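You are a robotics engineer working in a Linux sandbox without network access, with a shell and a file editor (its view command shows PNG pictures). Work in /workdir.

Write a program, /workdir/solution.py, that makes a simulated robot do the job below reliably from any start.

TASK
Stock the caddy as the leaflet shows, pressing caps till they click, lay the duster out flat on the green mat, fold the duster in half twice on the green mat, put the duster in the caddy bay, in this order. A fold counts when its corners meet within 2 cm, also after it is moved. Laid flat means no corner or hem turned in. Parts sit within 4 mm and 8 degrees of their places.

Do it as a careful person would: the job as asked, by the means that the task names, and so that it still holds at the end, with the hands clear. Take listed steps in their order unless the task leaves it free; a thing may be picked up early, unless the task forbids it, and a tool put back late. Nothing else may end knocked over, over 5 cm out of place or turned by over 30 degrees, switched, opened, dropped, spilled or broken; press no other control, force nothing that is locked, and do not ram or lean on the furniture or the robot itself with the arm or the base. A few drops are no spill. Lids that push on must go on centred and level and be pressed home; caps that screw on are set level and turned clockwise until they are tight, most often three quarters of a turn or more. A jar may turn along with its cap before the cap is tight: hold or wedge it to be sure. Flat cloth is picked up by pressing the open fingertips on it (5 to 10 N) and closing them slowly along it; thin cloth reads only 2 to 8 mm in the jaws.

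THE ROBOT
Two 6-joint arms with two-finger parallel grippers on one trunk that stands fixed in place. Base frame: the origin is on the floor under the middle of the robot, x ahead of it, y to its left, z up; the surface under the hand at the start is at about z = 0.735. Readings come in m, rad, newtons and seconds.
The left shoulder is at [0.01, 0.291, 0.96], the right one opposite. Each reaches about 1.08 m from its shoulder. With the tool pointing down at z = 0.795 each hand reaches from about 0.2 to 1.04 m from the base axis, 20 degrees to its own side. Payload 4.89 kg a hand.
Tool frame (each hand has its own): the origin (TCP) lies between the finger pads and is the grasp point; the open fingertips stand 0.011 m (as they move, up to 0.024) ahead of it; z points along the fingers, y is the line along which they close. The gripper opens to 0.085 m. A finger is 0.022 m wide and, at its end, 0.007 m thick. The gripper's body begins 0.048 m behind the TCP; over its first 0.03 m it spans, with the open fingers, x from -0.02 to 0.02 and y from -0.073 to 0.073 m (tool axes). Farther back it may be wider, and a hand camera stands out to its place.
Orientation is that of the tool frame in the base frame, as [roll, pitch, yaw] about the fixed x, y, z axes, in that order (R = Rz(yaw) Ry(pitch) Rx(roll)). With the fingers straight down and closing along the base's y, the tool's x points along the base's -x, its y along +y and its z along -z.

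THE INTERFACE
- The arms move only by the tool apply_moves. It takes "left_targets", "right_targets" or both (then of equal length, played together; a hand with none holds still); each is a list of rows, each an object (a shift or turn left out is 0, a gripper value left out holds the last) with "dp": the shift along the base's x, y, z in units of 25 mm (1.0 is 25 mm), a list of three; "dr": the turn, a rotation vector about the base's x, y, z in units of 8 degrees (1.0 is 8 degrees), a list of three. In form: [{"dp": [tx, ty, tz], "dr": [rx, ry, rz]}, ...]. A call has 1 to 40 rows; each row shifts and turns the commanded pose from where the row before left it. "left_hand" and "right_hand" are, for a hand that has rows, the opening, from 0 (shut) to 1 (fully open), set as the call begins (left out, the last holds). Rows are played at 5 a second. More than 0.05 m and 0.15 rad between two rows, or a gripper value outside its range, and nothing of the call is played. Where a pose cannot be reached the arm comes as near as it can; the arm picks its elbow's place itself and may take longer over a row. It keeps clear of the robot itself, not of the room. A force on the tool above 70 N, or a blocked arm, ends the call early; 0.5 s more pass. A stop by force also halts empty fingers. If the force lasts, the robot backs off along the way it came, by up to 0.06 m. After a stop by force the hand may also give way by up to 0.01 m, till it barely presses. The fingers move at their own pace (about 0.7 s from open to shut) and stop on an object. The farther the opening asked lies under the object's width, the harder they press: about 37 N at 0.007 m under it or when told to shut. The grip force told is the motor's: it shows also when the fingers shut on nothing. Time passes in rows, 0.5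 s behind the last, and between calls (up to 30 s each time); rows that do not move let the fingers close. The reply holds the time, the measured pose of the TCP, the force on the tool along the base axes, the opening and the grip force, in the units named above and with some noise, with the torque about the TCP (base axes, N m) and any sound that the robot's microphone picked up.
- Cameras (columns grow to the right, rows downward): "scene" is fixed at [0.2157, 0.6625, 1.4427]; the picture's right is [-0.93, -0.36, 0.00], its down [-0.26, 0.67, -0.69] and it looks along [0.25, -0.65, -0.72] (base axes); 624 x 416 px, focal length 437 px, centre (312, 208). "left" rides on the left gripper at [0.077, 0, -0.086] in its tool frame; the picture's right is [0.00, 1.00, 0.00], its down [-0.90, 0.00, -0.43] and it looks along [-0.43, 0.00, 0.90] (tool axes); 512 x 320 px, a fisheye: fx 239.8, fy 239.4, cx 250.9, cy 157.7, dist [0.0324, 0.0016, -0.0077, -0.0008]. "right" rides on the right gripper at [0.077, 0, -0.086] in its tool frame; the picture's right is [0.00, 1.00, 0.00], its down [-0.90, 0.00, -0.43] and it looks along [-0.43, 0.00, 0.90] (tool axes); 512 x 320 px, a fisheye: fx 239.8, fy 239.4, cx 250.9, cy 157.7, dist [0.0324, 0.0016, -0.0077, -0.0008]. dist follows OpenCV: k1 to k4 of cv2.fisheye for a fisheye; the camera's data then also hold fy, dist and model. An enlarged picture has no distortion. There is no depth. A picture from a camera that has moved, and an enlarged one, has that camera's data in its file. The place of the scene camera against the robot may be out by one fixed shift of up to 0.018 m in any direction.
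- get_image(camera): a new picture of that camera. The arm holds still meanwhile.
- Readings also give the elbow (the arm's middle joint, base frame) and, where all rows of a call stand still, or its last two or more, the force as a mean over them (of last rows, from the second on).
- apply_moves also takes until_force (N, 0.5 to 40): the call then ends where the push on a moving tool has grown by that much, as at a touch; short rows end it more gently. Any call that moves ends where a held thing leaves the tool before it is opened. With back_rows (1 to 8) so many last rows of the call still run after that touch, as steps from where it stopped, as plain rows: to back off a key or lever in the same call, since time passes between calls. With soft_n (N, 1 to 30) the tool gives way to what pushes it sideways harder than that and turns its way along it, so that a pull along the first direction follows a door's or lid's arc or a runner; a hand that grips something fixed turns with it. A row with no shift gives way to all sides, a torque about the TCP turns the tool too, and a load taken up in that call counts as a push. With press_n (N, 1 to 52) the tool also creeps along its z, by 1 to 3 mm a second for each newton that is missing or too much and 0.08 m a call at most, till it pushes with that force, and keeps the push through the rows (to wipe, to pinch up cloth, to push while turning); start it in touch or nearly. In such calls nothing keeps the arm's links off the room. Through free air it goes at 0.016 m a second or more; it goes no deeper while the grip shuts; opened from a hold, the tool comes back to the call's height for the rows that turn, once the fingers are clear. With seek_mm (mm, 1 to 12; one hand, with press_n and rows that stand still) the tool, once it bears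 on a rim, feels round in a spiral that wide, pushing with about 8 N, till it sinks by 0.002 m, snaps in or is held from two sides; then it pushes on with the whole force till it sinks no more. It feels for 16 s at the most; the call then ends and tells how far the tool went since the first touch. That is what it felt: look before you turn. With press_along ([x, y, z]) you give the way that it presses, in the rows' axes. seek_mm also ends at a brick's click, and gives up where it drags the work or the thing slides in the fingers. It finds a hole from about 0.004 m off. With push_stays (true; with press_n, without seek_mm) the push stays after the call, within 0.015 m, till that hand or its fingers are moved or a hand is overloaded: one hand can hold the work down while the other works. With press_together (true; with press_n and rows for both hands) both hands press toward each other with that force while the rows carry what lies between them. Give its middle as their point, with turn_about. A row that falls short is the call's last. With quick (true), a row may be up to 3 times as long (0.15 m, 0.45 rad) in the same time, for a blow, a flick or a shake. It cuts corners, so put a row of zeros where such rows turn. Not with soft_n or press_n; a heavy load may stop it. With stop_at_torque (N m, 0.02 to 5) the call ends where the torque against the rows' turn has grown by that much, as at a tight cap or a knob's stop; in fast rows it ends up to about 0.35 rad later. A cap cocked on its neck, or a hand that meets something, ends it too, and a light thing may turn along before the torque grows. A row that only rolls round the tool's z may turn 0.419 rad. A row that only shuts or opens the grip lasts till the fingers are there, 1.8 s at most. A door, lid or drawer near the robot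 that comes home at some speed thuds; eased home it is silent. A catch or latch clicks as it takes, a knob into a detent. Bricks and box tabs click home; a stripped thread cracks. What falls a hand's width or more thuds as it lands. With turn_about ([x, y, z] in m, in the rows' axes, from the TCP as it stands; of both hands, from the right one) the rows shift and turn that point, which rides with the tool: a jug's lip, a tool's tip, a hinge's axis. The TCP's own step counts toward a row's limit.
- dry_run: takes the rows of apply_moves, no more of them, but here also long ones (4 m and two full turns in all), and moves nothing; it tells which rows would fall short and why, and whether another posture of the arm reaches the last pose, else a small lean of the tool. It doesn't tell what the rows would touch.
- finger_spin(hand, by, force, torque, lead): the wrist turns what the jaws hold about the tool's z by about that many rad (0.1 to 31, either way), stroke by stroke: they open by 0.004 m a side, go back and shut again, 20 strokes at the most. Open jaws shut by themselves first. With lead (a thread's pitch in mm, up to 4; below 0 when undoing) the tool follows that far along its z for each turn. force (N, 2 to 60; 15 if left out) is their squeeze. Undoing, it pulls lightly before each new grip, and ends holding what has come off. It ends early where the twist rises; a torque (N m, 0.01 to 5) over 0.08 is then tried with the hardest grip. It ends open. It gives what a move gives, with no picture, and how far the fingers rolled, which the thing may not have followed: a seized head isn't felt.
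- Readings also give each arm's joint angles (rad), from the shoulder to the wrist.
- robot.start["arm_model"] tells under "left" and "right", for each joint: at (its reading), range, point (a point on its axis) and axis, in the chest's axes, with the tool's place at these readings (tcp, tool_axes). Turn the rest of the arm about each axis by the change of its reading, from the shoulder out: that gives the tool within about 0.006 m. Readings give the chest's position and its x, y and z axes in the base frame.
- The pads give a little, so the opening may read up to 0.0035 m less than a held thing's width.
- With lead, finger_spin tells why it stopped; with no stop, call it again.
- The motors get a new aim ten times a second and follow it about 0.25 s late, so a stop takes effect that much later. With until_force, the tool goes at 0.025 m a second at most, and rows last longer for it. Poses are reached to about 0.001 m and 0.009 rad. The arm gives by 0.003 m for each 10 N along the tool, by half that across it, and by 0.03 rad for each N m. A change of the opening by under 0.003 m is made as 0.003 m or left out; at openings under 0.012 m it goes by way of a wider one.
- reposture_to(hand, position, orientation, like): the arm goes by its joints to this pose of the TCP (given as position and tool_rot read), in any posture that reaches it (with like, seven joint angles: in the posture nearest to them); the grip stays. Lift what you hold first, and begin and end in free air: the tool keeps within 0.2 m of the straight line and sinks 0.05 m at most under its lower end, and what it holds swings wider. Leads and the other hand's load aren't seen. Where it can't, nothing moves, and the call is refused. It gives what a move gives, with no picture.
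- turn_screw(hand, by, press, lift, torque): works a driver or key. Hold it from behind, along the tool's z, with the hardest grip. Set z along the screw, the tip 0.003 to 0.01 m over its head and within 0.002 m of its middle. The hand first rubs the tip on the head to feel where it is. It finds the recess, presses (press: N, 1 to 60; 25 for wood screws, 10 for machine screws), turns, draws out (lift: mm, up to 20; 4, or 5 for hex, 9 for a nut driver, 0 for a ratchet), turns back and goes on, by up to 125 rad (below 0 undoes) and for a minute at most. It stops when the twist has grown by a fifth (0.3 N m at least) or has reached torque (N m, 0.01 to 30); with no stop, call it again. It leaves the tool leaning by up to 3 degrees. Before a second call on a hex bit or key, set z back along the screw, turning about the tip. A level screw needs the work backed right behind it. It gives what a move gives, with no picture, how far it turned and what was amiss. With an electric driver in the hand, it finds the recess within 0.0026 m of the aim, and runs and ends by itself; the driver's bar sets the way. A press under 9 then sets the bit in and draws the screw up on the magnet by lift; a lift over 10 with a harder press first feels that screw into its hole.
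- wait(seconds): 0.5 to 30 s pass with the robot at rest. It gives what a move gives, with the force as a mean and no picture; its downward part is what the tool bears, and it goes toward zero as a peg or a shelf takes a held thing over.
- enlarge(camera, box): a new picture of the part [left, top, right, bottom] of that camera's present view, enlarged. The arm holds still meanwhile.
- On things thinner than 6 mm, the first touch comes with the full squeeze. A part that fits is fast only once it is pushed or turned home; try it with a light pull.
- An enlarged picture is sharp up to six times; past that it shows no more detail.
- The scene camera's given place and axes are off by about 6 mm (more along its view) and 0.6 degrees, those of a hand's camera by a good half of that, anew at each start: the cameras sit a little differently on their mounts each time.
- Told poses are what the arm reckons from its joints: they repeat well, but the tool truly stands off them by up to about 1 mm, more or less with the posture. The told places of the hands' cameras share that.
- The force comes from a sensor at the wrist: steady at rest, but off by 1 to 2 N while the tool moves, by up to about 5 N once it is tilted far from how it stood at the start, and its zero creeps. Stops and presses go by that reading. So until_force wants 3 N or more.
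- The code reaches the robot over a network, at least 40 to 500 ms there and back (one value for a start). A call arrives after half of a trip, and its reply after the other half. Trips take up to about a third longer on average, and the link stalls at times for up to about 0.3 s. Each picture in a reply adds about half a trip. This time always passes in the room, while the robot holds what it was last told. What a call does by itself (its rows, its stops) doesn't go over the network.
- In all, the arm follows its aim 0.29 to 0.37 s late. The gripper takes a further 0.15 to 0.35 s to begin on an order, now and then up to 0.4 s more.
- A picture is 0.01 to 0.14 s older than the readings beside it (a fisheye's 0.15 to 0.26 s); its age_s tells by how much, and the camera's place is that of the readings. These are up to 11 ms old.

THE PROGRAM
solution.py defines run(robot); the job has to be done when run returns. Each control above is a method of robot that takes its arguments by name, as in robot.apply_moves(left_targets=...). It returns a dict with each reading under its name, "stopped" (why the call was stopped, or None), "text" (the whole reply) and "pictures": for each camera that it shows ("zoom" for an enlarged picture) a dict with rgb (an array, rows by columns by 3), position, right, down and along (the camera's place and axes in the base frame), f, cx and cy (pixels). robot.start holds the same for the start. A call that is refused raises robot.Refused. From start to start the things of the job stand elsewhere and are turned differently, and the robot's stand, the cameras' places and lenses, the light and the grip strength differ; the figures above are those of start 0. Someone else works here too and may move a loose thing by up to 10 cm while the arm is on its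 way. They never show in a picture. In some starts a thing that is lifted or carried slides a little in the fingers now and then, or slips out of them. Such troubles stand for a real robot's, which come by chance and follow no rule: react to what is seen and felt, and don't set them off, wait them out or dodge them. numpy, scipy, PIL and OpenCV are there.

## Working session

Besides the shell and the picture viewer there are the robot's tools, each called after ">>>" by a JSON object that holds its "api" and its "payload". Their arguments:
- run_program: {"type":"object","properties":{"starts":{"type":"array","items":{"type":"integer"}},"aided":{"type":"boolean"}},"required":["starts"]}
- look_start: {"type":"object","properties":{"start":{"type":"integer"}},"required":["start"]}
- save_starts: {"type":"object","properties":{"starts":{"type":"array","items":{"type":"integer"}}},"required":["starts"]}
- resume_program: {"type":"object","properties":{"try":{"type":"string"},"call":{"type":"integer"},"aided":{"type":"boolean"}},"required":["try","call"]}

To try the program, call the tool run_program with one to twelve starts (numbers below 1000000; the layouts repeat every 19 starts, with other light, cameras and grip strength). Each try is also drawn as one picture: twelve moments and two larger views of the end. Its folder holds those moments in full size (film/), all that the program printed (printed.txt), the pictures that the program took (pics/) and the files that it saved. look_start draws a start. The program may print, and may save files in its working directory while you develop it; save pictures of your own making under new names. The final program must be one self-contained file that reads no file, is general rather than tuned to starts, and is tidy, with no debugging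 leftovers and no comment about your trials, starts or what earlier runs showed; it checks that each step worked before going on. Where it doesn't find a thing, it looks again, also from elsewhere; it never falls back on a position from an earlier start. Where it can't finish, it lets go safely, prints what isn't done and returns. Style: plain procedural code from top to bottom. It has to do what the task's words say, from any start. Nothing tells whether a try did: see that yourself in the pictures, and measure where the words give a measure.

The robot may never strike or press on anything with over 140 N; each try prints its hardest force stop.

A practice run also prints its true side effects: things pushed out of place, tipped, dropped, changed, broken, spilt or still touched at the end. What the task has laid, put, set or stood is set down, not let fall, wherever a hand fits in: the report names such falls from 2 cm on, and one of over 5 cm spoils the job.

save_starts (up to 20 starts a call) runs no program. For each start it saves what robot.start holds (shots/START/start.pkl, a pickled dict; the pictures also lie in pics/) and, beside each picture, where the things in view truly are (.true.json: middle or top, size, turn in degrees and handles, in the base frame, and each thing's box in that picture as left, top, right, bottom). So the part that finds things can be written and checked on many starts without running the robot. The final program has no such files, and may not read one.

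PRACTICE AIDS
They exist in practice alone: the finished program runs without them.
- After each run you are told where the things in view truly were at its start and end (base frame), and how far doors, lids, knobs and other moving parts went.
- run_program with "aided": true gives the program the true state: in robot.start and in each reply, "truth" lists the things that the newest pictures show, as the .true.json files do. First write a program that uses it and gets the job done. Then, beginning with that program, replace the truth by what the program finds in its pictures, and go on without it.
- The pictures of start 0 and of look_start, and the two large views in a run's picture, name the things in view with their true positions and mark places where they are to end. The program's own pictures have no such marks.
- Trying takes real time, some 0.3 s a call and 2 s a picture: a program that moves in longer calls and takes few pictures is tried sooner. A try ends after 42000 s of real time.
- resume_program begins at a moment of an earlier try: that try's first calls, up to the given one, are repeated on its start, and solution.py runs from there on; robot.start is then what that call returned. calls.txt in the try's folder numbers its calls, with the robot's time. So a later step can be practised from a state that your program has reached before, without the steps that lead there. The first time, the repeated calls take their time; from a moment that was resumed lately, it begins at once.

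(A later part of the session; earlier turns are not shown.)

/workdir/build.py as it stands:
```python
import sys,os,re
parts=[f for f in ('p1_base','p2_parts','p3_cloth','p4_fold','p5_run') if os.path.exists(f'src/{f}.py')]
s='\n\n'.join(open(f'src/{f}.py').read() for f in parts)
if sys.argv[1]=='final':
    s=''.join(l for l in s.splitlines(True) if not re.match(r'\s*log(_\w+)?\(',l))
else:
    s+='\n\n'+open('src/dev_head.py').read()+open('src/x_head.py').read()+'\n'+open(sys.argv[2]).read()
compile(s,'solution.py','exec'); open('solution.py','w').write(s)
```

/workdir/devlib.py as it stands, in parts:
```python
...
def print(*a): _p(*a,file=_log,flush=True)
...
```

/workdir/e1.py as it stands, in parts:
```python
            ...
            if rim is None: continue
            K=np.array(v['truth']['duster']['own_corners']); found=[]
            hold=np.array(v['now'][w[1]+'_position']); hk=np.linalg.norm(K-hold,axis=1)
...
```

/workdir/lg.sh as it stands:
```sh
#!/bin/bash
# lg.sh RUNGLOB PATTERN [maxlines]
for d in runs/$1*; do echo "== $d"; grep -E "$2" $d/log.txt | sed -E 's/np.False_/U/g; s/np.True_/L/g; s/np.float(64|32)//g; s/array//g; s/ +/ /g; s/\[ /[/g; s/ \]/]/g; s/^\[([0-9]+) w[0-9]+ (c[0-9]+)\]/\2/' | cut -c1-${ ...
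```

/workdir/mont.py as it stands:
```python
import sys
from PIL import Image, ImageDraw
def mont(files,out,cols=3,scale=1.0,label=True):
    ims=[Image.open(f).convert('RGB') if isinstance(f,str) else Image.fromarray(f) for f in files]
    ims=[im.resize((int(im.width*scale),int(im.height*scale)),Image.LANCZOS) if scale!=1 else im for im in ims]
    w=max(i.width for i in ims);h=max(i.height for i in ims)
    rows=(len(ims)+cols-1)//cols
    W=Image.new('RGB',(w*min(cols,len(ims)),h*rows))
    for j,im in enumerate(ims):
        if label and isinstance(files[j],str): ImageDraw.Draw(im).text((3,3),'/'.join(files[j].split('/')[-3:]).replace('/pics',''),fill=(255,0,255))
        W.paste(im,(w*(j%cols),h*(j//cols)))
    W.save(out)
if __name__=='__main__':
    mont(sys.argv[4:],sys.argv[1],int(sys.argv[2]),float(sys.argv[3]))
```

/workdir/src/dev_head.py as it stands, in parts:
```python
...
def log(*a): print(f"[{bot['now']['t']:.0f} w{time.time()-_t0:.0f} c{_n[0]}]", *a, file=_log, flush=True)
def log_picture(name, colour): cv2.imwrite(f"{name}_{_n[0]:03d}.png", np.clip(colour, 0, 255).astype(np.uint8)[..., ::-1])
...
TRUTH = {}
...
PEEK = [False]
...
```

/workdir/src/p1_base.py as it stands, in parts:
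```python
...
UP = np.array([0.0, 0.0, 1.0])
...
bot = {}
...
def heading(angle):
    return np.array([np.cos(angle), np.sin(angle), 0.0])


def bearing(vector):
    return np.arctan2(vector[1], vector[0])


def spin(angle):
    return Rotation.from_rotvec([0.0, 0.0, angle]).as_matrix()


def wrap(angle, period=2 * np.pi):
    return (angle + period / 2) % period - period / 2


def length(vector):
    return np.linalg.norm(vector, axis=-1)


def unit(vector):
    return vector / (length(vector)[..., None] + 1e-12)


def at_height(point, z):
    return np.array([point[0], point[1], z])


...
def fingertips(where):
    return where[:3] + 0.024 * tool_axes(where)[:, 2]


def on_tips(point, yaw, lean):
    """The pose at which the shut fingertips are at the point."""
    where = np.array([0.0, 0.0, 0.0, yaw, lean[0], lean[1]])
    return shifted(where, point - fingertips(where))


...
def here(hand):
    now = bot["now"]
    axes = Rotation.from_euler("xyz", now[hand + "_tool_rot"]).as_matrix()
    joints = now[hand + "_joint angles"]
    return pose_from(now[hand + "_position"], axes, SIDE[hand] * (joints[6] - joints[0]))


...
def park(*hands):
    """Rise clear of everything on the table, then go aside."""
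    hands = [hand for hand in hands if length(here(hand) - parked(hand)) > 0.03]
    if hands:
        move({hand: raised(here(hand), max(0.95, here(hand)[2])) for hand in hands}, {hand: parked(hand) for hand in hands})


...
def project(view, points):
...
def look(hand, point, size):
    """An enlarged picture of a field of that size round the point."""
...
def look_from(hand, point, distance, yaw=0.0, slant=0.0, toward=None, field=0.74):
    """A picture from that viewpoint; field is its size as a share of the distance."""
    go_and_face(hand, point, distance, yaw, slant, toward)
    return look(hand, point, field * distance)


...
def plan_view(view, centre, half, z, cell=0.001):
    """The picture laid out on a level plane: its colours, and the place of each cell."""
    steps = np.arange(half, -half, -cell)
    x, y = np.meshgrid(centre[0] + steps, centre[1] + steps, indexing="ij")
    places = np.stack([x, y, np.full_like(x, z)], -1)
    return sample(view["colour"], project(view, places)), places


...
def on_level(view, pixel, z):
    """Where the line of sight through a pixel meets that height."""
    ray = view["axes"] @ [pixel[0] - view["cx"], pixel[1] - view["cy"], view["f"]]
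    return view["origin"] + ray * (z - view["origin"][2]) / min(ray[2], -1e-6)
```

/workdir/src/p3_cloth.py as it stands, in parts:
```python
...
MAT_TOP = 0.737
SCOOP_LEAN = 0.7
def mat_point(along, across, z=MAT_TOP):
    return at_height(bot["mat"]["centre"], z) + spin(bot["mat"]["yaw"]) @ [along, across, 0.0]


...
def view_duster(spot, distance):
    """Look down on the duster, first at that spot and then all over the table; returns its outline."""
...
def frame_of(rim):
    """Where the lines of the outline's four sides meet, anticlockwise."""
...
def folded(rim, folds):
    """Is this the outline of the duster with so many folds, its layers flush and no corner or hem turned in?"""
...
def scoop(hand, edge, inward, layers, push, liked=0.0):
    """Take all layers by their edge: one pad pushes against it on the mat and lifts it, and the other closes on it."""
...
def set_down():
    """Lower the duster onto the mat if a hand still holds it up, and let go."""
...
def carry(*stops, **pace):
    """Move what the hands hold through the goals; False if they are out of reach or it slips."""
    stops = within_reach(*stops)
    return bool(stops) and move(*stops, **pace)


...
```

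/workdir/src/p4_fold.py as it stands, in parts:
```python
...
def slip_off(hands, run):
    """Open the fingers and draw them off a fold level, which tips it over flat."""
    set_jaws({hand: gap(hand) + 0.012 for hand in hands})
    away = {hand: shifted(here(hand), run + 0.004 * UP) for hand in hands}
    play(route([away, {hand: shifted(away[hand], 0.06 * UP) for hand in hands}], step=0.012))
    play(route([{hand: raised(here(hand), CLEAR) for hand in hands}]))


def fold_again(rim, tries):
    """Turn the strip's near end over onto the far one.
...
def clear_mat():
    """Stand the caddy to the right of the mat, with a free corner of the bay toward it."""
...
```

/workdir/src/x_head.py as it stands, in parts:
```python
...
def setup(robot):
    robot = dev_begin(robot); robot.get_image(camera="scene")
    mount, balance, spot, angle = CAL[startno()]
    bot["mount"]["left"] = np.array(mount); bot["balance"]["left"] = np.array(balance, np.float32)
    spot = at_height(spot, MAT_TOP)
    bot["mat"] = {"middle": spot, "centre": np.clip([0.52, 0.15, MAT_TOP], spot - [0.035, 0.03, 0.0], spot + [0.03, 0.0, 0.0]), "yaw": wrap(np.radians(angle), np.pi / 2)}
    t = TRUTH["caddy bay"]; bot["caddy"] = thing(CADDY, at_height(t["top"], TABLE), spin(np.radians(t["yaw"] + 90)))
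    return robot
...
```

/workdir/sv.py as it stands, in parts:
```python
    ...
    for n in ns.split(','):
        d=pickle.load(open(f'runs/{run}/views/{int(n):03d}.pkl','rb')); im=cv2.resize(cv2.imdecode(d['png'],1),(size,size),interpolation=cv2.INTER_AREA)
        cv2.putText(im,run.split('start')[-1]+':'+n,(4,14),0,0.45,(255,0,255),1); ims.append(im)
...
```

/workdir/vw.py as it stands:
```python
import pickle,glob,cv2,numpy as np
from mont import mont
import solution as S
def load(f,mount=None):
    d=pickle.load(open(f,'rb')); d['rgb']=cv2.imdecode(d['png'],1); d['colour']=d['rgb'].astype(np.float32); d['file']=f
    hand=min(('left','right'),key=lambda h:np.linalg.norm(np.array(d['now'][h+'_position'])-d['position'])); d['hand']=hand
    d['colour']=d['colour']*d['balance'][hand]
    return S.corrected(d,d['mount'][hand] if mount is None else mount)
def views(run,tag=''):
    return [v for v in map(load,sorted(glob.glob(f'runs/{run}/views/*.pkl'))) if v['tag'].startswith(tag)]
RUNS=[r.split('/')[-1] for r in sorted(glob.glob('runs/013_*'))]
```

```bash
cd /workdir && python3 f2.py 066 | cut -c1-260
```

```text
== runs/066_start34
c596 strip top752 (2,1)[-2,0] z1,3 (3,0)[1,3] z1,15 | F1 0.5 [-1 0 0 1] [4 1 1 6] -4 4 | heights [ 1 12] | scooped right 2 0.0 0.0011 0.0
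c630 strip top754 (2,1)[-2,0] z1,3 (3,0)[1,3] z1,15 | F1 0.49 [-3 -0 -2 -1] [4 8 1 6] -3 8 | scooped right 2 0.0 0.001 0.0
c649 strip top753 (2,1)[-12,-22] z3,1 (3,0)[1,4] z1,15 | F1 0.49 [-3 1 -1 -1] [13 2 6 2] -5 11 | scooped right 2 0.0 0.0011 0.0023 | straddled 0.0023 0.0023
c675 released top768 max18 nb[17,4,17,14] [[3,5,14],[-3,-8,5],[-5,-5,6],[4,8,0]]
c677 released top768 max19 nb[17,4,18,15] [[3,5,14],[-3,-8,5],[-5,-5,6],[4,9,0]]
c686 view top768 max19 nb[17,2,18,15] [[3,5,15],[-3,-8,6],[-4,-6,7],[4,9,1]] | F2 0.25 [-25 1 11 19] [2 9 6 5] -1 6
c915 strip top748 (2,1)[-13,8] z6,11 (3,0)[2,0] z1,7 | F1 0.5 [-4 1 -1 1] [1 1 0 6] -4 3 | heights [4 8] | scooped right 2 0.0 0.0013 0.0109
c949 strip top751 (2,1)[-13,12] z6,12 (3,0)[2,0] z1,7 | F1 0.49 [-5 -0 -2 -1] [1 2 1 5] -3 3 | scooped right 2 0.0 0.0013 0.0026 | straddled 0.0026 0.0026
c975 released top76 max45 nb[42,35,34,7] [[13,7,6],[-16,-23,2],[-14,9,15],[17,7,0]]
c977 released top76 max45 nb[43,36,34,7] [[13,7,6],[-16,-24,2],[-14,9,15],[17,7,0]]
c986 view top759 max45 nb[43,35,35,7] [[13,7,7],[-16,-24,3],[-15,9,15],[17,7,1]] | F2 0.26 [-4 1 9 14] [ 4 2 10 7] -4 8 | heights [14 9] | scooped right 4 0.0 0.0018 0.0023
c1042 view top763 max48 nb[47,41,25,7] [[9,12,11],[-6,-32,7],[-13,8,7],[12,12,5]]
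== runs/066_start38
c709 strip top749 (3,2)[5,-2] z10,5 (1,0)[-8,-1] z1,6 | F1 0.5 [-1 1 0 1] [5 1 2 5] -4 4 | heights [6 8] | scooped right 2 0.0 0.0007 0.0022 | straddled 0.0025 0.0022
c750 released top763 max23 nb[8,23,9,15] [[4,4,7],[1,3,0],[-6,-2,21],[1,-7,17]]
c752 released top761 max15 nb[9,15,8,8] [[4,3,8],[0,2,0],[-4,-1,14],[1,-4,9]]
c761 view top759 max15 nb[9,15,8,8] [[4,3,9],[0,2,1],[-4,-1,15],[1,-4,10]] | F2 0.25 [-1 -0 -0 5] [2 3 6 3] -1 4 | heights [ 9 14] | scooped right 4 0.0 0.0011 0.0022
c806 view top766 max20 nb[4,20,8,17] [[-1,7,8],[-4,8,5],[-1,-8,16],[5,-9,11]] | F2 0.25 [-3 -0 1 12] [ 1 3 14 3] -2 12
== runs/066_start39
c606 strip top755 (1,0)[1,3] z11,13 (3,2)[-11,-3] z18,1 | F1 0.5 [ 0 1 -0 3] [ 5 1 1 11] -4 7 | heights [9 9] | scooped right 2 0.0 0.0006 0.002 | straddled 0.0023 0.002
c647 released top763 max27 nb[9,27,20,14] [[4,-2,25],[-5,0,23],[8,4,0],[-5,0,15]]
c649 released top763 max22 nb[11,22,19,12] [[5,-1,13],[-4,-1,19],[6,3,0],[-7,-2,13]]
c658 view top76 max22 nb[11,22,20,12] [[5,-1,14],[-4,-2,20],[6,3,1],[-7,-2,15]] | F2 0.25 [-6 -2 2 6] [2 4 4 8] -1 6 | heights [19 12] | scooped right 4 0.0 0.0005 0.0023
c703 view top764 max27 nb[13,27,21,21] [[11,-5,13],[1,-7,21],[-3,14,5],[-9,-2,18]] | F2 0.26 [-5 -0 4 13] [ 2 3 15 3] -3 13
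== runs/066_start40
c584 strip top753 (1,0)[3,2] z1,5 (3,2)[-7,-3] z16,5 | F1 0.5 [-1 -1 -1 2] [6 1 1 5] -4 4 | heights [ 2 12] | scooped right 2 0.0 0.0009 0.002 | straddled 0.0023 0.002
c625 released top769 max46 nb[30,46,15,3] [[4,-1,13],[-21,-9,27],[12,7,0],[4,2,12]]
c627 released top769 max40 nb[28,40,8,6] [[4,-1,9],[-18,-10,24],[10,5,0],[5,4,6]]
c636 view top769 max41 nb[29,41,7,8] [[5,-1,15],[-18,-10,31],[10,6,6],[5,6,11]] | F2 0.24 [-5 -3 1 3] [2 4 4 4] -1 3 | heights [22 11] | scooped right 4 0.0 0.0009 0.0023
c681 view top767 max27 nb[18,27,16,22] [[11,-7,14],[-6,-11,17],[2,13,7],[-6,6,19]] | F2 0.26 [-6 -1 4 15] [ 2 2 19 4] -2 16
c719 view top767 max35 nb[19,29,12,30] [[11,-8,14],[-2,-15,2],[-1,7,21],[-7,16,17]]
== runs/066_start41
c550 strip top753 (1,0)[5,2] z1,7 (3,2)[-3,26] z1,3 | F1 0.49 [-2 2 -3 -2] [ 4 1 1 14] -3 10 | heights [3 5] | scooped right 2 0.0 0.0007 0.0019 | straddled 0.0024 0.0019
c591 released top777 max46 nb[19,46,17,26] [[-4,1,25],[-14,-6,39],[11,-5,0],[8,11,4]]
c593 released top771 max40 nb[24,40,16,18] [[-7,0,10],[-11,-3,33],[11,-7,0],[7,8,3]]
c602 view top771 max40 nb[24,40,16,18] [[-7,0,11],[-11,-3,34],[11,-7,1],[7,8,4]] | F2 0.25 [-6 -3 0 7] [4 3 7 5] -2 4 | heights [17 21] | scooped right 4 0.0 0.0011 0.0024
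c647 view top765 max33 nb[18,33,10,25] [[7,-10,12],[0,-12,28],[0,12,5],[-9,9,7]] | F2 0.25 [-4 -3 -0 18] [ 3 0 19 4] -3 15
== runs/066_start52

== runs/066_start61
c739 strip top765 (2,1)[-10,-16] z19,28 (3,0)[-4,-6] z3,23 | F1 0.5 [-2 2 -2 3] [8 1 0 6] -3 6 | heights [24 19] | scooped right 2 0.0 -0.0001 0.002 | straddled 0.0027 0.002
c780 released top772 max37 nb[17,21,33,20] [[14,2,18],[-2,-2,14],[-22,2,11],[9,-4,0]]
c782 released top772 max33 nb[16,18,29,20] [[13,3,18],[-1,0,10],[-19,1,10],[8,-3,0]]
c791 view top771 max33 nb[16,18,29,20] [[13,3,20],[-1,0,12],[-19,1,12],[8,-3,2]] | F2 0.25 [-4 2 2 5] [2 3 3 5] -1 3 | heights [10 16] | scooped right 4 0.0 0.0002 0.0031
c836 view top762 max19 nb[18,8,19,18] [[3,7,25],[3,-7,14],[-4,-9,17],[0,7,7]] | F2 0.26 [ 0 0 2 13] [ 1 1 15 7] -2 14
== runs/066_start63

== runs/066_start65
c968 strip top756 (3,0)[-3,10] z10,16 (2,1)[3,2] z9,1 | F1 0.5 [-0 0 -1 1] [0 1 4 8] -3 5 | heights [5 7] | scooped right 2 0.0 0.0003 0.0 | F1 0.49 [-2 -0 -3 -1] [2 2 4 7] -2 5 | F1 0.49 [-4 1 -3 -1] [8 3 4 8] -3 8 | scooped right 2 0.0 0.0005 0.0024 | stradd
c1048 released top765 max48 nb[22,8,48,37] [[-11,6,7],[9,11,0],[10,13,8],[-10,-30,14]]
c1050 released top765 max46 nb[22,8,46,37] [[-11,7,8],[9,11,0],[10,13,8],[-9,-29,14]]
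c1059 view top764 max46 nb[22,8,46,37] [[-11,7,9],[9,11,1],[10,13,9],[-9,-29,15]] | F2 0.25 [-5 -5 0 13] [ 1 11 2 1] -6 8 | heights [ 6 21] | scooped right 4 0.0 0.0002 0.0024
c1115 view top773 max50 nb[25,7,48,29] [[-7,-6,11],[0,17,5],[0,17,12],[6,-30,20]] | F2 0.24 [-16 -7 -3 30] [ 8 6 12 9] -9 11
== runs/066_start68
c650 strip top747 (3,2)[-1,1] z1,3 (1,0)[0,0] z10,1 | F1 0.5 [-1 -1 -2 1] [0 0 6 5] -4 4 | heights [6 3] | scooped right 2 0.0 0.0003 0.0021 | straddled 0.0023 0.0021
c877 strip top757 (3,0)[25,2] z20,1 (2,1)[26,10] z1,1 | F1 0.5 [-3 1 3 9] [ 1 9 5 22] -3 16
c907 strip top758 (3,0)[9,31] z20,1 (2,1)[23,23] z1,1
== runs/066_start70
c580 strip top753 (3,0)[1,0] z1,2 (2,1)[-1,4] z1,16 | F1 0.5 [-1 1 -1 -1] [3 1 1 8] -5 5 | heights [-1 10] | scooped right 2 0.0 0.0003 0.0019 | straddled 0.0024 0.0019
c621 released top768 max32 nb[17,15,32,11] [[0,-3,30],[5,0,14],[5,4,0],[-11,-2,27]]
c623 released top76 max23 nb[3,14,23,12] [[3,-1,16],[2,-1,13],[2,3,0],[-9,-2,19]]
c632 view top758 max23 nb[3,14,23,12] [[4,-1,17],[3,-1,14],[3,3,1],[-8,-2,20]] | F2 0.25 [-3 -2 2 4] [2 6 4 6] -2 4 | heights [16 15] | scooped right 4 0.0 0.0003 0.0019
c678 view top761 max23 nb[16,16,23,13] [[10,-4,15],[-4,2,19],[-5,10,5],[-2,-9,18]] | F2 0.25 [-4 -0 1 14] [ 1 2 18 4] -2 14
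== runs/066_start75
```

```bash
cd /workdir && cat ims.py; python3 - <<'P'
import glob,cv2
from mont import mont
ims=[]
for s in (38,39,40,41,61,70):
    for f in sorted(glob.glob(f'runs/066_start{s}/side_*.png'),key=lambda f:int(f.split('_')[-1][:-4]))[:4]:
        im=cv2.resize(cv2.imread(f),(240,240),interpolation=cv2.INTER_AREA)[::-1,::-1].copy(); cv2.putText(im,f"{s}:{f.split('_')[-1][:-4]}",(4,14),0,0.5,(255,0,255),1); ims.append(im)
mont(ims,'v/b.png',6); print(len(ims))
P
```

```text
import sys,glob,re,cv2,numpy as np
# ims.py cols size RUN [skip-regex] : all saved pictures of a run in call order
cols,size=int(sys.argv[1]),int(sys.argv[2]); tiles=[]
fs=sorted([f for f in glob.glob(f'runs/{sys.argv[3]}*/*_[0-9]*.png') if re.search(sys.argv[4] if len(sys.argv)>4 else '.',f.split('/')[-1])],key=lambda f:(f.split('/')[1],int(re.findall(r'(\d+)\.png',f)[0])))
for f in fs:
    im=cv2.imread(f)
    if 'plan' in f:
        h=cv2.cvtColor(im,cv2.COLOR_BGR2HSV); m=np.argwhere((h[...,0]>19)&(h[...,0]<32)&(h[...,1]>140)); c=np.median(m,0).astype(int); half=110 if len(m)<30000 else 200
        im=cv2.copyMakeBorder(im,half,half,half,half,0)[c[0]:c[0]+2*half,c[1]:c[1]+2*half]
    im=cv2.resize(im,(size,size),interpolation=cv2.INTER_AREA if im.shape[0]>size else cv2.INTER_CUBIC)
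    cv2.putText(im,f.split('start')[1][:-4],(3,14),0,0.45,(255,255,255),1); tiles.append(im)
while len(tiles)%cols: tiles.append(np.zeros_like(tiles[0]))
cv2.imwrite('v/b.png',np.vstack([np.hstack(tiles[i:i+cols]) for i in range(0,len(tiles),cols)]))
24
```

View /workdir/v/b.png

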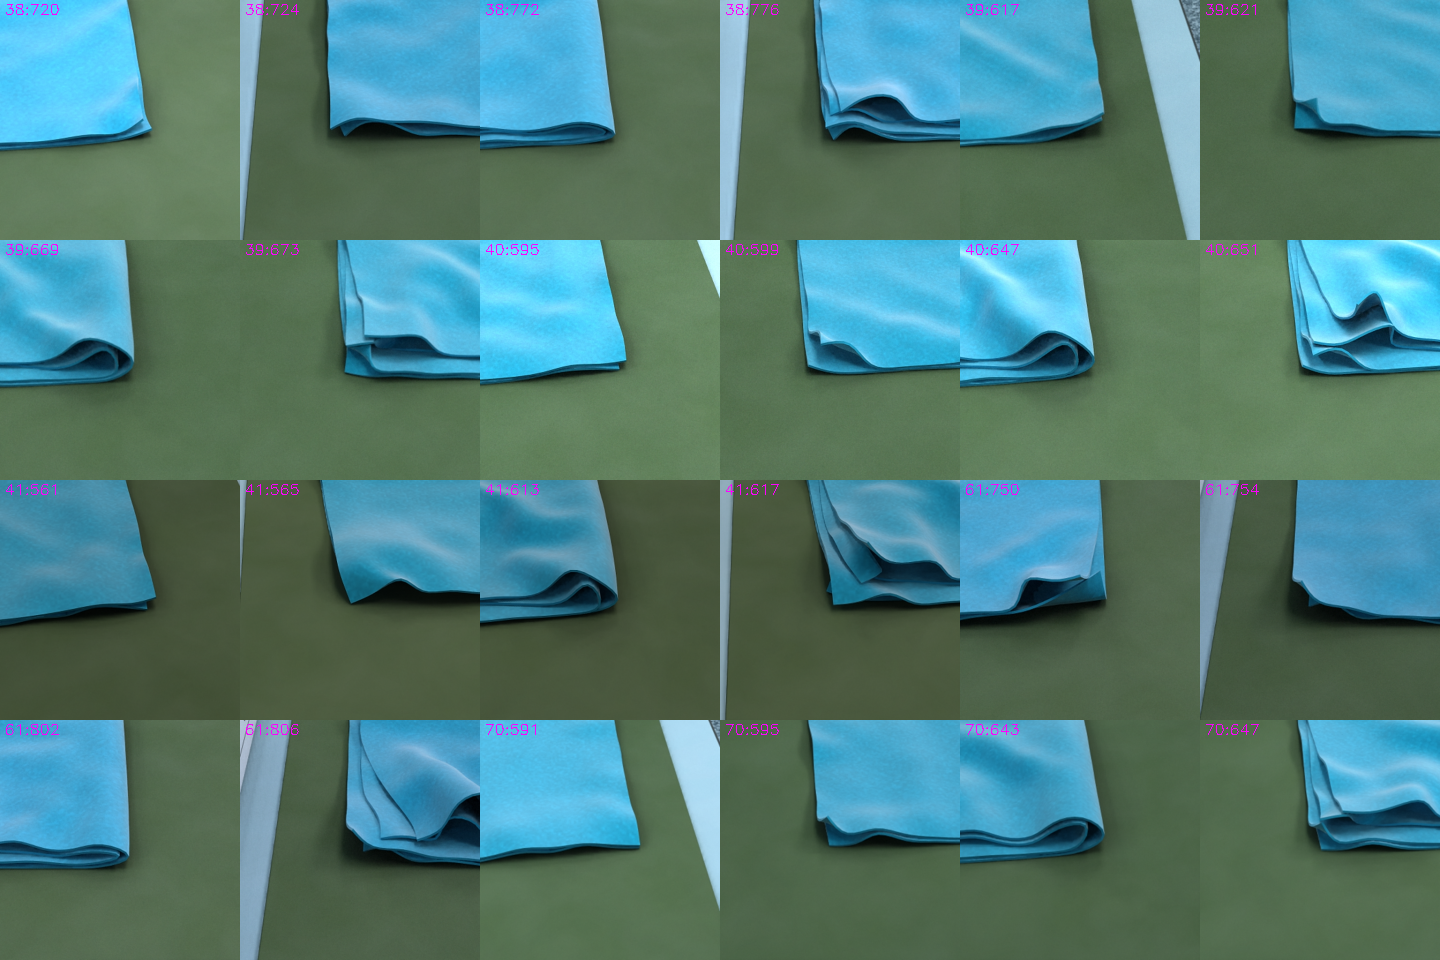

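```bash
cd /workdir && cat > pp.py <<'P'
# pp.py cols size half RUN:n,n ... : plan views with the true corners marked
import sys,numpy as np,cv2
from vw import load,S
from mont import mont
cols,size,half=int(sys.argv[1]),int(sys.argv[2]),float(sys.argv[3]); ims=[]
for a in sys.argv[4:]:
    run,ns=a.split(':')
    for n in ns.split(','):
        v=load(f'runs/{run}/views/{int(n):03d}.pkl'); t=v['truth']['duster']; c=np.array([*t['centre'][:2],0.745])
        im,_=S.plan_view(v,c,half,0.745,2*half/size); im=np.clip(im,0,255).astype(np.uint8)[:size,:size].copy()
        for i,k in enumerate(t['own_corners']):
            p=S.on_level(v,S.project(v,np.array(k)),0.745); cv2.circle(im,tuple(int(x) for x in ((c-p)[1::-1]+half)*size/2/half),2,[(255,0,0),(0,0,255),(255,0,255),(0,0,0)][i],-1)
        cv2.putText(im,run.split('start')[-1]+':'+n,(4,14),0,0.45,(255,255,255),1); ims.append(im)
mont(ims,'v/b.png',cols)
P
python3 pp.py 6 250 0.13 066_start38:761,806 066_start39:658,703 066_start40:636,681 066_start41:602,647 066_start61:791,836 066_start70:632,678; for s in 38 39 40 41 61 70 68; do W=130 ./lg.sh 066_start$s "T (stood|straddled|placed [0-9]|released)" 30 | head -5 | sed 's/, /,/g'; done
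```

```text
== runs/066_start38
c738 T stood 0.39 0.846 [[206,106,-107],[198,105,-112],[-83,88,-97],[-81,81,-95]]
c745 T straddled 0.38 0.846 [[268,37,-40],[263,34,-46],[-11,21,-35],[-7,19,-26]]
c748 T placed 0.25 0.771 [[28,33,-32],[24,32,-39],[-17,39,-21],[0,30,-15]]
c750 T released 0.24 0.763 [[27,34,-32],[24,33,-39],[17,28,-18],[24,23,-22]]
== runs/066_start39
c635 T stood 0.4 0.845 [[-77,92,-97],[-85,81,-102],[207,97,-112],[195,94,-95]]
c642 T straddled 0.4 0.845 [[-15,18,-32],[-14,15,-35],[271,24,-46],[259,21,-29]]
c645 T placed 0.25 0.769 [[0,36,-15],[-8,37,-22],[30,29,-39],[17,26,-24]]
c647 T released 0.25 0.763 [[24,26,-16],[15,28,-18],[28,32,-41],[15,28,-26]]
== runs/066_start40
c613 T stood 0.4 0.844 [[-90,80,-103],[-90,74,-108],[204,114,-108],[196,111,-97]]
c620 T straddled 0.39 0.845 [[-22,12,-39],[-20,2,-41],[270,45,-43],[263,42,-32]]
c623 T placed 0.25 0.767 [[-2,39,-17],[-27,22,-16],[32,36,-35],[24,31,-23]]
c625 T released 0.24 0.769 [[23,28,-23],[-2,20,-9],[31,36,-36],[23,31,-24]]
== runs/066_start41
c579 T stood 0.4 0.845 [[-89,74,-104],[-89,69,-109],[197,88,-110],[193,113,-112]]
c586 T straddled 0.39 0.845 [[-19,16,-39],[-19,8,-38],[264,22,-43],[260,47,-45]]
c589 T placed 0.25 0.766 [[-9,39,-22],[-16,40,-20],[29,20,-36],[24,36,-34]]
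c591 T released 0.25 0.777 [[17,28,-13],[7,21,1],[32,22,-38],[29,38,-34]]
== runs/066_start61
c768 T stood 0.4 0.845 [[207,95,-89],[-72,92,-95],[-85,92,-98],[203,89,-109]]
c775 T straddled 0.39 0.845 [[266,20,-23],[-1,15,-41],[-25,19,-36],[262,14,-43]]
c778 T placed 0.26 0.773 [[31,30,-18],[-19,31,-23],[-10,40,-6],[27,24,-37]]
c780 T released 0.26 0.772 [[34,30,-20],[18,26,-24],[-2,30,-27],[29,24,-38]]
== runs/066_start70
c609 T stood 0.41 0.845 [[-86,88,-97],[200,108,-97],[199,112,-112],[-90,74,-108]]
c616 T straddled 0.4 0.846 [[-22,19,-28],[266,42,-29],[266,46,-43],[-19,15,-38]]
c619 T placed 0.27 0.774 [[-2,39,-9],[30,27,-24],[31,31,-38],[-17,40,-15]]
c621 T released 0.26 0.768 [[25,24,-8],[30,27,-24],[30,31,-38],[14,25,-11]]
== runs/066_start68
c679 T stood 0.4 0.845 [[218,77,-111],[218,77,-102],[-71,88,-97],[-75,84,-111]]
c686 T straddled 0.39 0.845 [[271,0,-46],[271,0,-37],[-17,17,-26],[-21,10,-41]]
```

View /workdir/v/b.png

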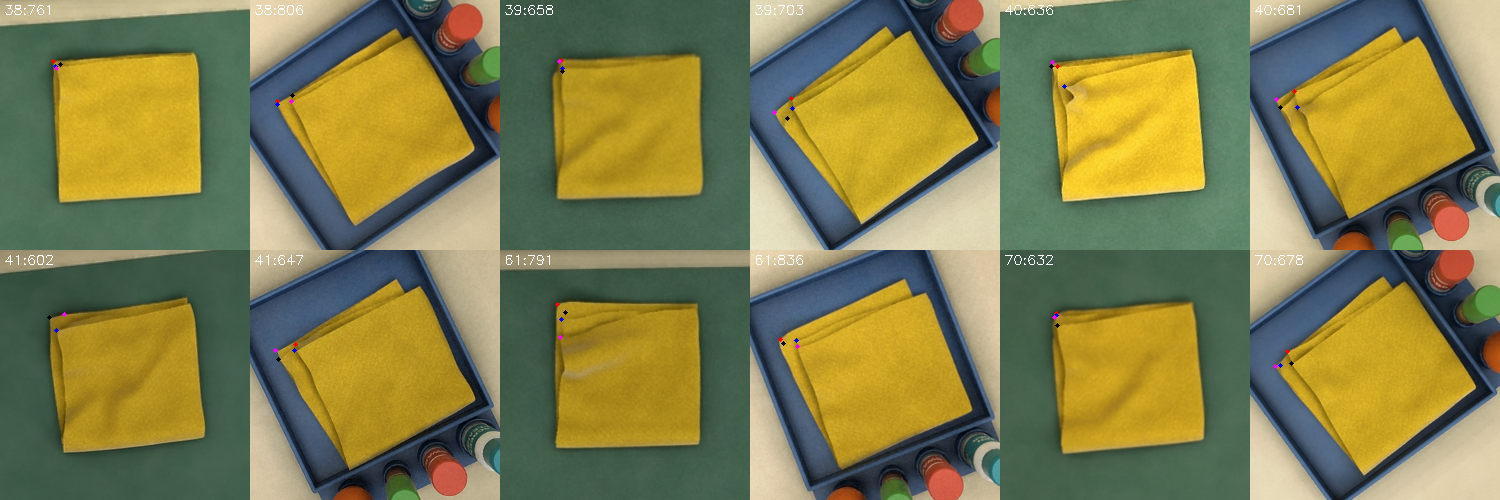

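```bash
cd /workdir && cat > cz.py <<'P'
# cz.py cols size half_m RUN:n:corner ... : crop round a true corner
import sys,numpy as np,cv2
from vw import load,S
from mont import mont
cols,size,half=int(sys.argv[1]),int(sys.argv[2]),float(sys.argv[3]); ims=[]
for a in sys.argv[4:]:
    run,n,k=a.split(':'); v=load(f'runs/{run}/views/{int(n):03d}.pkl'); K=np.array(v['truth']['duster']['own_corners']); c=np.array(v['truth']['duster']['centre'])
    p=K[int(k)]+0.02*S.unit(c-K[int(k)]); u=S.project(v,p); h=v['f']*half/S.length(p-v['origin'])
    s=size/2/h; im=cv2.warpAffine(v['rgb'],np.array([[-s,0,size/2+s*u[0]],[0,-s,size/2+s*u[1]]]),(size,size),flags=cv2.INTER_CUBIC)
    for i,q in enumerate(S.project(v,K)): cv2.circle(im,tuple(int(x) for x in size/2-s*(q-u)),3,[(255,0,0),(0,0,255),(255,0,255),(0,0,0)][i],1)
    cv2.putText(im,a.split('start')[-1],(4,14),0,0.45,(255,255,255),1); ims.append(im)
mont(ims,'v/b.png',cols)
P
python3 cz.py 4 340 0.045 066_start39:621:3 066_start40:599:3 066_start70:595:1 066_start61:754:0 066_start34:611:0 066_start68:665:1 066_start41:565:2 066_start38:724:0; for s in 34 38 39 40 41 61 68 70; do W=150 ./lg.sh 066_start$s "T view (0.9|1)|corner " 100 | head -9 | sed 's/, /,/g; s/ T view//'; done
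```

```text
== runs/066_start34
c540 0.99 0.746 [[674,385,744],[386,361,738],[405,72,739],[692,101,746]]
c540 corner right 0.01 draw
c554 0.99 0.746 [[674,385,744],[386,361,738],[405,72,739],[692,101,746]]
c554 corner right 0.01 draw
c568 0.99 0.746 [[674,385,744],[386,361,738],[405,72,739],[700,95,745]]
c826 0.97 0.748 [[679,378,740],[402,346,748],[416,72,738],[698,97,748]]
c826 corner right 0.012 draw
c835 corner right 0.01 draw
== runs/066_start38
c602 0.93 0.76 [[349,275,746],[371,-1,738],[627,37,755],[611,301,749]]
c632 0.99 0.752 [[621,307,738],[621,37,752],[350,-10,738],[333,275,746]]
c632 corner left 0.009 draw
c640 corner right 0.019 wipe
c652 0.99 0.756 [[621,307,738],[634,27,756],[350,-10,738],[329,278,744]]
c652 corner right 0.006 draw
c660 corner right 0.01 draw
c668 corner left 0.005 draw
== runs/066_start39
c542 0.99 0.747 [[438,318,745],[451,34,738],[742,40,745],[722,321,747]]
c542 corner right 0.007 draw
c551 corner left 0.01 draw
c565 0.99 0.746 [[438,318,745],[450,31,738],[742,40,745],[722,321,746]]
c565 corner left 0.01 draw
c578 0.99 0.746 [[438,318,745],[450,31,738],[742,40,745],[722,321,745]]
== runs/066_start40
c536 0.98 0.756 [[359,332,744],[388,49,738],[678,75,738],[637,343,756]]
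c536 corner right 0.009 draw
c545 corner left 0.016 wipe
c556 0.99 0.75 [[359,332,744],[387,47,738],[678,75,738],[646,354,750]]
== runs/066_start41
c486 0.99 0.752 [[362,313,744],[389,33,741],[679,51,745],[646,331,747]]
c486 corner right 0.007 draw
c494 corner left 0.013 draw
c508 0.99 0.75 [[362,313,744],[388,31,740],[679,51,745],[646,331,744]]
c508 corner left 0.014 draw
c522 0.99 0.747 [[362,313,744],[388,31,740],[679,51,745],[650,341,738]]
== runs/066_start61
c685 0.97 0.753 [[627,302,749],[343,285,742],[353,-8,738],[622,35,753]]
c685 corner right 0.024 wipe
c696 0.98 0.749 [[627,302,749],[343,285,742],[353,-8,738],[637,22,744]]
c696 corner right 0.015 draw
c711 0.98 0.749 [[627,302,749],[343,285,742],[353,-8,738],[645,17,743]]
== runs/066_start68
c572 0.98 0.759 [[656,102,747],[660,383,747],[377,397,738],[375,122,759]]
c572 corner right 0.01 draw
c581 corner left 0.01 draw
c590 corner left 0.006 draw
c602 0.98 0.759 [[656,102,747],[662,383,745],[376,399,738],[377,124,759]]
c602 corner left 0.01 draw
c610 corner right 0.012 wipe
c622 0.98 0.757 [[655,102,747],[669,390,746],[376,399,738],[371,118,757]]
== runs/066_start70
c532 0.97 0.754 [[421,374,738],[702,416,747],[752,149,751],[482,90,741]]
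c532 corner right 0.01 draw
c541 corner left 0.012 wipe
c552 0.98 0.754 [[421,374,738],[707,422,748],[752,149,751],[480,85,742]]
```

View /workdir/v/b.png

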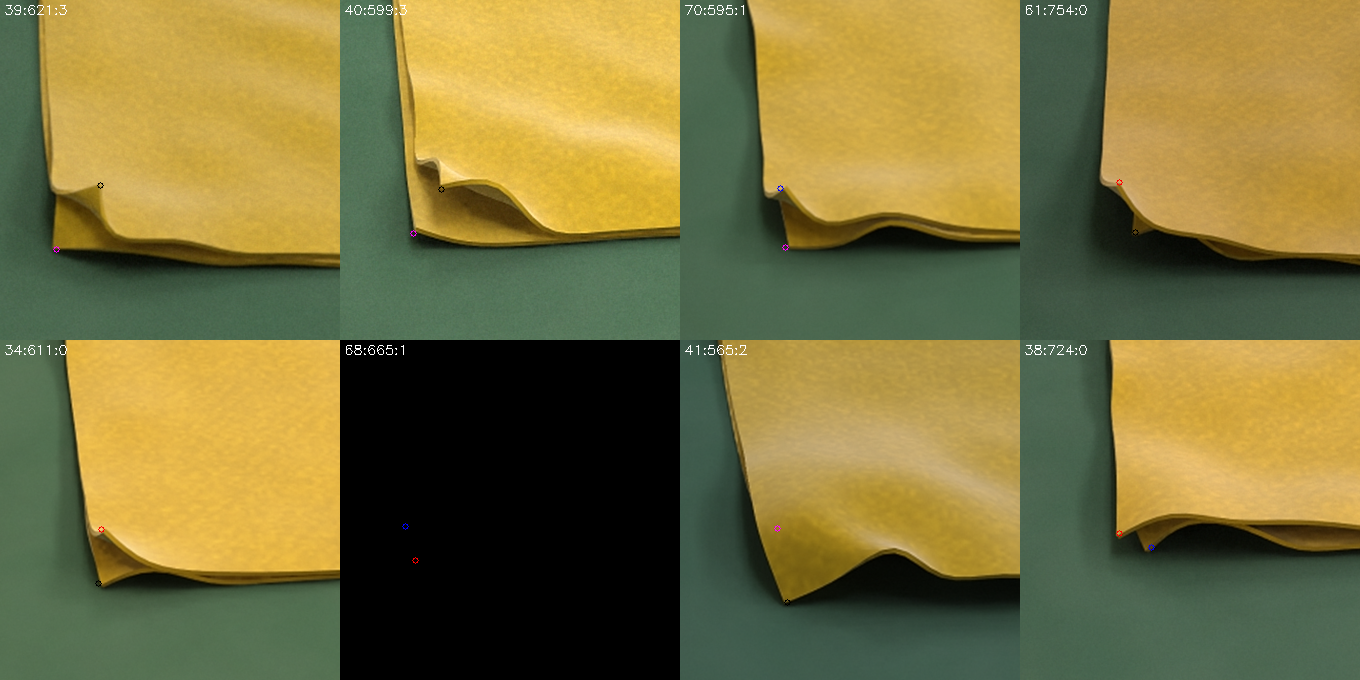

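```bash
cd /workdir && grep -H "scooped right 4\|scooped.* 4 " runs/0[456]*/log.txt | sed 's/log.txt//' | cut -c6-100; python3 f2.py 064 | cut -c1-250; python3 f2.py 059 | grep -B1 -A1 "right 4" | cut -c1-230;  python3 f2.py 056_start22 | tail -3 | cut -c1-230; tail -5 runs/049_start0/log.txt | cut -c1-200; sed -n 30,51p src/m_scoop049.py
```

```text
056_start22/:[1170 w3404 c772] scooped right 4 0.0 0.0007 0.0052
057_start29/:[1941 w7436 c1193] scooped right 4 0.0 0.0001 0.0037
059_start26/:[996 w4146 c563] scooped right 4 0.0 0.0001 0.0023
059_start30/:[624 w2091 c336] scooped right 4 0.0 0.0008 0.0041
064_start0/:[485 w522 c65] scooped right 4 0.0 0.0004 0.0024
066_start34/:[1591 w4946 c1016] scooped right 4 0.0 0.0018 0.0023
066_start38/:[1329 w3820 c791] scooped right 4 0.0 0.0011 0.0022
066_start39/:[1232 w3378 c688] scooped right 4 0.0 0.0005 0.0023
066_start40/:[1060 w3015 c666] scooped right 4 0.0 0.0009 0.0023
066_start41/:[1078 w3062 c632] scooped right 4 0.0 0.0011 0.0024
066_start61/:[1325 w3866 c821] scooped right 4 0.0 0.0002 0.0031
066_start65/:[1706 w4900 c1089] scooped right 4 0.0 0.0002 0.0024
066_start70/:[1072 w3212 c662] scooped right 4 0.0 0.0003 0.0019
== runs/064_start0
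c15 strip top753 (1,0)[6,-1] z11,7 (3,2)[-6,1] z10,16 | F1 0.51 [1 2 3 4] [2 0 1 6] -3 4 | scooped right 2 0.0 0.0002 0.0021 | straddled 0.0024 0.0021
c43 released top762 max23 nb[11,19,5,18] [[3,1,14],[8,-8,11],[-5,4,5],[-7,5,0]]
c45 released top762 max23 nb[16,22,5,17] [[5,-1,14],[9,-7,0],[-7,4,11],[-9,5,7]]
c54 view top755 max23 nb[15,23,5,16] [[5,-1,15],[9,-8,2],[-7,4,13],[-9,5,9]] | F2 0.26 [0 2 4 6] [ 1 5 1 12] -2 10 | scooped right 4 0.0 0.0004 0.0024
c82 view top763 max23 nb[15,23,5,10] [[1,1,15],[9,11,8],[-5,-4,18],[-6,-6,14]] | F2 0.24 [-8 -5 3 4] [ 1 1 6 18] -4 12
c522 released top849 max33 nb[6,29,10,26] [[8,7,0],[4,3,2],[-5,-5,28],[-7,-5,18]]
c533 view top765 max29 nb[6,26,13,19] [[1,11,2],[-4,7,3],[4,-16,11],[-1,-4,14]] | F2 0.24 [-11 -3 2 11] [6 4 5 3] -3 9 | heights [ -3 -26] | scooped right 4 0.0 0.0001 0.0023
c578 view top769 max35 nb[7,35,13,25] [[-9,12,5],[-14,7,7],[13,-15,10],[9,-3,13]] | F2 0.24 [-10 -5 0 17] [ 2 9 3 10] -3 9
--
c295 released top843 max18 nb[5,13,18,11] [[3,-4,13],[0,-1,11],[4,4,0],[-7,1,14]]
c306 view top756 max18 nb[15,13,14,12] [[6,-9,8],[-4,2,12],[0,7,1],[-2,-1,12]] | F2 0.25 [-6 -0 0 7] [3 5 8 2] -3 6 | heights [ 6 12] | scooped right 4 0.0 0.0008 0.0041
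c351 view top762 max23 nb[17,18,19,9] [[9,-6,10],[-4,1,19],[-4,12,5],[0,-6,11]] | F2 0.25 [-5 -4 3 8] [ 1 6 12 4] -2 8 | heights [-26] | DONE
c723 strip top753 (1,0)[-2,2] z1,16 (3,2)[-4,-4] z10,1 | F1 0.5 [-1 1 -3 2] [6 1 1 3] -3 4 | scooped right 2 0.0 0.0006 0.002 | scooped left 2 0.0 -0.0005 0.002
c757 view top761 max16 nb[13,11,10,16] [[8,-2,3],[-3,-3,9],[3,1,1],[-7,2,1]] | F2 0.24 [-4 -4 -0 2] [3 2 3 7] -3 5 | scooped right 4 0.0 0.0007 0.0052
c787 view top771 max17 nb[13,11,7,17] [[9,1,7],[-1,-3,14],[-2,4,5],[-8,0,6]] | F2 0.24 [-7 -6 -1 1] [ 2 4 0 11] -6 7 | DONE
    ~~~~^^^^^^^^^^^^^^^^^^^^^^^^^^^^^^^^^^^^^^^^^^^^^^^^^^^^^^^^^^^^^^^^^^^^^^^^^^^^^^^^^^^^^^^^^^^^^^^^^^^^^^^^^^^^^^^^^^^^^^^^^^^^^^^^^^^^^^
  File "solution.py", line 185, in move
    raise RuntimeError("a hand can't get to where it is needed")
RuntimeError: a hand can't get to where it is needed

        for h in ("right", "left"): scoop({h: edges[h]})
        g = {h: here(h) for h in SIDE}
        def over(s, height, roll):
            return {h: on_tips(e + 2 * half * s * along + 0.009 * i + height * UP, g[h][3] + SIDE[h] * roll, g[h][4:] * (1 + 3 * max(0, height - 0.02))) for h, (e, i) in edges.items()}
        stops = [over(0.05, 0.04, 0.4), over(0.25, 0.085, 1.2), over(0.5, 0.115, 1.7), over(0.8, 0.07, 2.3), over(1.0, 0.03, 2.6), over(1.0, 0.02, 2.6)]
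        log("reach", reachable(*stops))
        move(*stops[:3], step=0.015); pk("left", 0.3); T("top")
        move(*stops[3:], step=0.015); pk("left", 0.15); T("placed")
        set_jaws({h: 0.014 for h in SIDE})
        move({h: shifted(here(h), -0.03 * edges[h][1] + 0.012 * UP) for h in SIDE}, step=0.008); pk("left"); T("off")
        rim = close_view(mat_point(0.05, -0.03)); spread_log("two")
        frame = frame_of(rim); N = at_height(frame[np.argmin(frame.sum(1))], MAT_TOP); inw = unit(at_height(frame.mean(0), MAT_TOP) - N)
        N = N + inw * ((rim - N[:2]) @ inw[:2]).min()
        move({"left": parked("left")})
        scoop({"right": (N, inw)}, 0.07, 0.12); g = here("right")
        bay = np.array(TRUTH["caddy bay"]["top"])
        def at(p): return {"right": on_tips(p, g[3], g[4:])}
        move(at(N + 0.05 * UP), at(bay + 0.04 * inw + 0.05 * UP), at(bay - 0.06 * inw + 0.045 * UP), at(bay - 0.09 * inw + 0.03 * UP), step=0.012); pk("right", 0.25); T("in")
        set_jaws({"right": 0.014}); move({"right": shifted(here("right"), -0.05 * tool_axes(here("right"))[:, 2])}, step=0.01)
        close_view(bay); spread_log("bay")
    except Exception:
        log(traceback.format_exc()[-600:])
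```

```bash
cd /workdir && head -12 src/x_head.py | cut -c1-260 && cat >> src/x_head.py <<'P'
def offs(tag):
    bot["robot"].get_image(camera="scene"); t = TRUTH["duster"]; k = np.array(t["own_corners"]); d = length(k[:, None] - k[None])
    a = bearing(k.mean(0) - t["centre"]) - np.pi / 4
    log(" OFF", tag, round(d.max() * 1000), np.round((k - [*k.mean(0)[:2], k[:, 2].min()]) @ spin(a) * 1000).astype(int).tolist(), t["top_z"])
P
cat > src/m_drag.py <<'P'
def run(robot):
    global play
    try:
        robot = setup(robot); PEEK[0] = False; set_down()
        rim = view_duster(mat_point(0.0, -0.03), 0.55)
        fold_again(rim, 0); set_down()
        rim = view_duster(mat_point(0.04, -0.03, MAT_TOP + 0.008), 0.55); offs("packet"); folded(rim, 2)
        frame = frame_of(rim)
        corner = frame[np.argmax(frame @ heading(bot["mat"]["yaw"] - 2.1)[:2])]
        inward = at_height(unit(frame.mean(0) - corner), 0.0)
        corner = at_height(corner, MAT_TOP) + inward * ((rim - corner) @ inward[:2]).min()
        park("left"); clear_mat(); log("READY")
        plain = play
        def shot():
            log_picture("own", np.rot90(look("right", fingertips(here("right")) + 0.02 * inward, 0.13)["rgb"], 2))
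        def spy(paths, jaws=None, **k):
            r = plain(paths, jaws, **k)
            if here("right")[2] < 0.8 and "until_force" not in k: shot()
            return r
        play = spy
        scoop("right", corner, inward, 4, 0.005); offs("scooped"); play = plain
        bay, sockets = at_height(bot["caddy"]["place"], MAT_TOP), bearing(bot["caddy"]["axes"][:, 0])
        way = max((heading(sockets + turn) for turn in (-np.pi / 4, np.pi / 4)), key=lambda way: way @ (bay - corner))
        grip = here("right"); yaw = grip[3] + wrap(bearing(way) - bearing(-inward))
        for where in (on_tips(corner + 0.05 * UP, grip[3], grip[4:]), on_tips(bay - 0.17 * way + 0.055 * UP, yaw, -SCOOP_LEAN * way),
            on_tips(bay - 0.05 * way + 0.055 * UP, yaw, -0.4 * way), on_tips(bay + 0.06 * way + 0.05 * UP, yaw, 0.2 * heading(sockets)),
            on_tips(bay + 0.092 * way + 0.034 * UP, yaw, 0.2 * heading(sockets))):
            carry({"right": where}, step=0.012); offs("way"); shot()
        slip_off(["right"], 0.015 * way); offs("off")
        log_picture("end", look_from("right", bay + 0.09 * way, 0.3, 0.8, 0.8, field=0.6)["rgb"])
    except Exception:
        log("FAILED", traceback.format_exc()[-600:])
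P
python3 build.py dev src/m_drag.py
```

```text
CAL = {18: ([0.00311, 0.00152, -0.00999, 0.00363, 0.00712, -0.0039], [0.968, 1, 1.053], [0.653, 0.187], 87.2),
       0: ([-0.00022, 0.00058, -0.00804, -2e-05, -0.00046, 0.00359], [0.983, 1, 1.019], [0.457, 0.171], 3.8),
       6: ([-0.0035, -0.00146, 0.00242, 0.00205, -0.00036, 0.00177], [0.957, 1, 1.013], [0.49, 0.339], 6.3)}
def setup(robot):
    robot = dev_begin(robot); robot.get_image(camera="scene")
    mount, balance, spot, angle = CAL[startno()]
    bot["mount"]["left"] = np.array(mount); bot["balance"]["left"] = np.array(balance, np.float32)
    spot = at_height(spot, MAT_TOP)
    bot["mat"] = {"middle": spot, "centre": np.clip([0.52, 0.15, MAT_TOP], spot - [0.035, 0.03, 0.0], spot + [0.03, 0.0, 0.0]), "yaw": wrap(np.radians(angle), np.pi / 2)}
    t = TRUTH["caddy bay"]; bot["caddy"] = thing(CADDY, at_height(t["top"], TABLE), spin(np.radians(t["yaw"] + 90)))
    return robot
def side_shot(name):
```

>>> {"api": "resume_program", "payload": {"try": "046_start0", "call": 215, "aided": true}}

```text
start 0: the program ran to its end; ended at 543 s after 123 calls; force stops 0; side effects: none; picture: runs/067_start0/film.png
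truly, at the start (base frame, m): cleaning caddy middle [0.417, -0.156, 0.748], turned -88.0 degrees; cleaner bottle middle [0.706, -0.31, 0.779], turned -120.0 degrees; swab tube middle [0.391, -0.35, 0.77], turned -94.0 degrees; dusting brush middle [0.513, -0.306, 0.775], turned -5.0 degrees; air blower middle [0.398, -0.481, 0.787], turned 50.0 degrees; bottle cap middle [0.591, -0.359, 0.747], turned 0.0 degrees; tube cap middle [0.521, -0.357, 0.745], turned -156.0 degrees; brush cap middle [0.323, -0.324, 0.749], turned 140.0 degrees; duster middle [0.694, -0.178, 0.755], its own corners [[0.612, -0.231, 0.739], [0.607, -0.146, 0.741], [0.744, -0.201, 0.755], [0.746, -0.27, 0.736]], 21% lying open; green mat top [0.458, 0.171, 0.737], turned -86.0 degrees; caddy bay top [0.393, -0.156, 0.741], turned -88.0 degrees; radio housing middle [0.563, -0.574, 0.795], turned -86.0 degrees; short antenna middle [0.628, -0.499, 0.784], turned 94.0 degrees; channel knob middle [0.46, -0.531, 0.745], turned 94.0 degrees; antenna holder middle [0.628, -0.499, 0.747], turned -86.0 degrees; volume knob middle [0.435, -0.612, 0.743], turned 94.0 degrees
truly, at the end (base frame, m): cleaning caddy middle [0.413, -0.276, 0.757], turned -146.0 degrees; cleaner bottle middle [0.706, -0.31, 0.779], turned -120.0 degrees; swab tube middle [0.353, -0.393, 0.77], turned -83.0 degrees; dusting brush middle [0.442, -0.445, 0.775], turned 11.0 degrees; air blower middle [0.398, -0.481, 0.787], turned 50.0 degrees; bottle cap middle [0.591, -0.359, 0.747], turned 0.0 degrees; tube cap middle [0.523, -0.361, 0.745], turned -152.0 degrees; brush cap middle [0.309, -0.344, 0.749], turned -126.0 degrees; duster middle [0.391, -0.268, 0.752], its own corners [[0.408, -0.181, 0.756], [0.412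, -0.179, 0.749], [0.406, -0.167, 0.757], [0.403, -0.168, 0.753]], 28% lying open; green mat top [0.458, 0.171, 0.737], turned -86.0 degrees; caddy bay top [0.4, -0.257, 0.748], turned -146.0 degrees; channel knob middle [0.46, -0.531, 0.745], turned 94.0 degrees; volume knob middle [0.435, -0.612, 0.743], turned 94.0 degrees; radio housing middle [0.563, -0.574, 0.795], turned -86.0 degrees; short antenna middle [0.628, -0.499, 0.784], turned 94.0 degrees; antenna holder middle [0.628, -0.499, 0.747], turned -86.0 degrees
truly, parts that move: spares carton right top flap turns from 90 (shut) to 0 (open) degrees: -0 at the start, -0 to -0 on the way, -0 at the end; spares carton back top flap turns from 90 (shut) to 0 (open) degrees: 0 at the start, 0 to 0 on the way, 0 at the end; spares carton right wall turns from 90 (shut) to 0 (open) degrees: 2 at the start, 2 to 2 on the way, 2 at the end; spares carton back wall turns from 90 (shut) to 0 (open) degrees: 178 at the start, 178 to 178 on the way, 178 at the end
```

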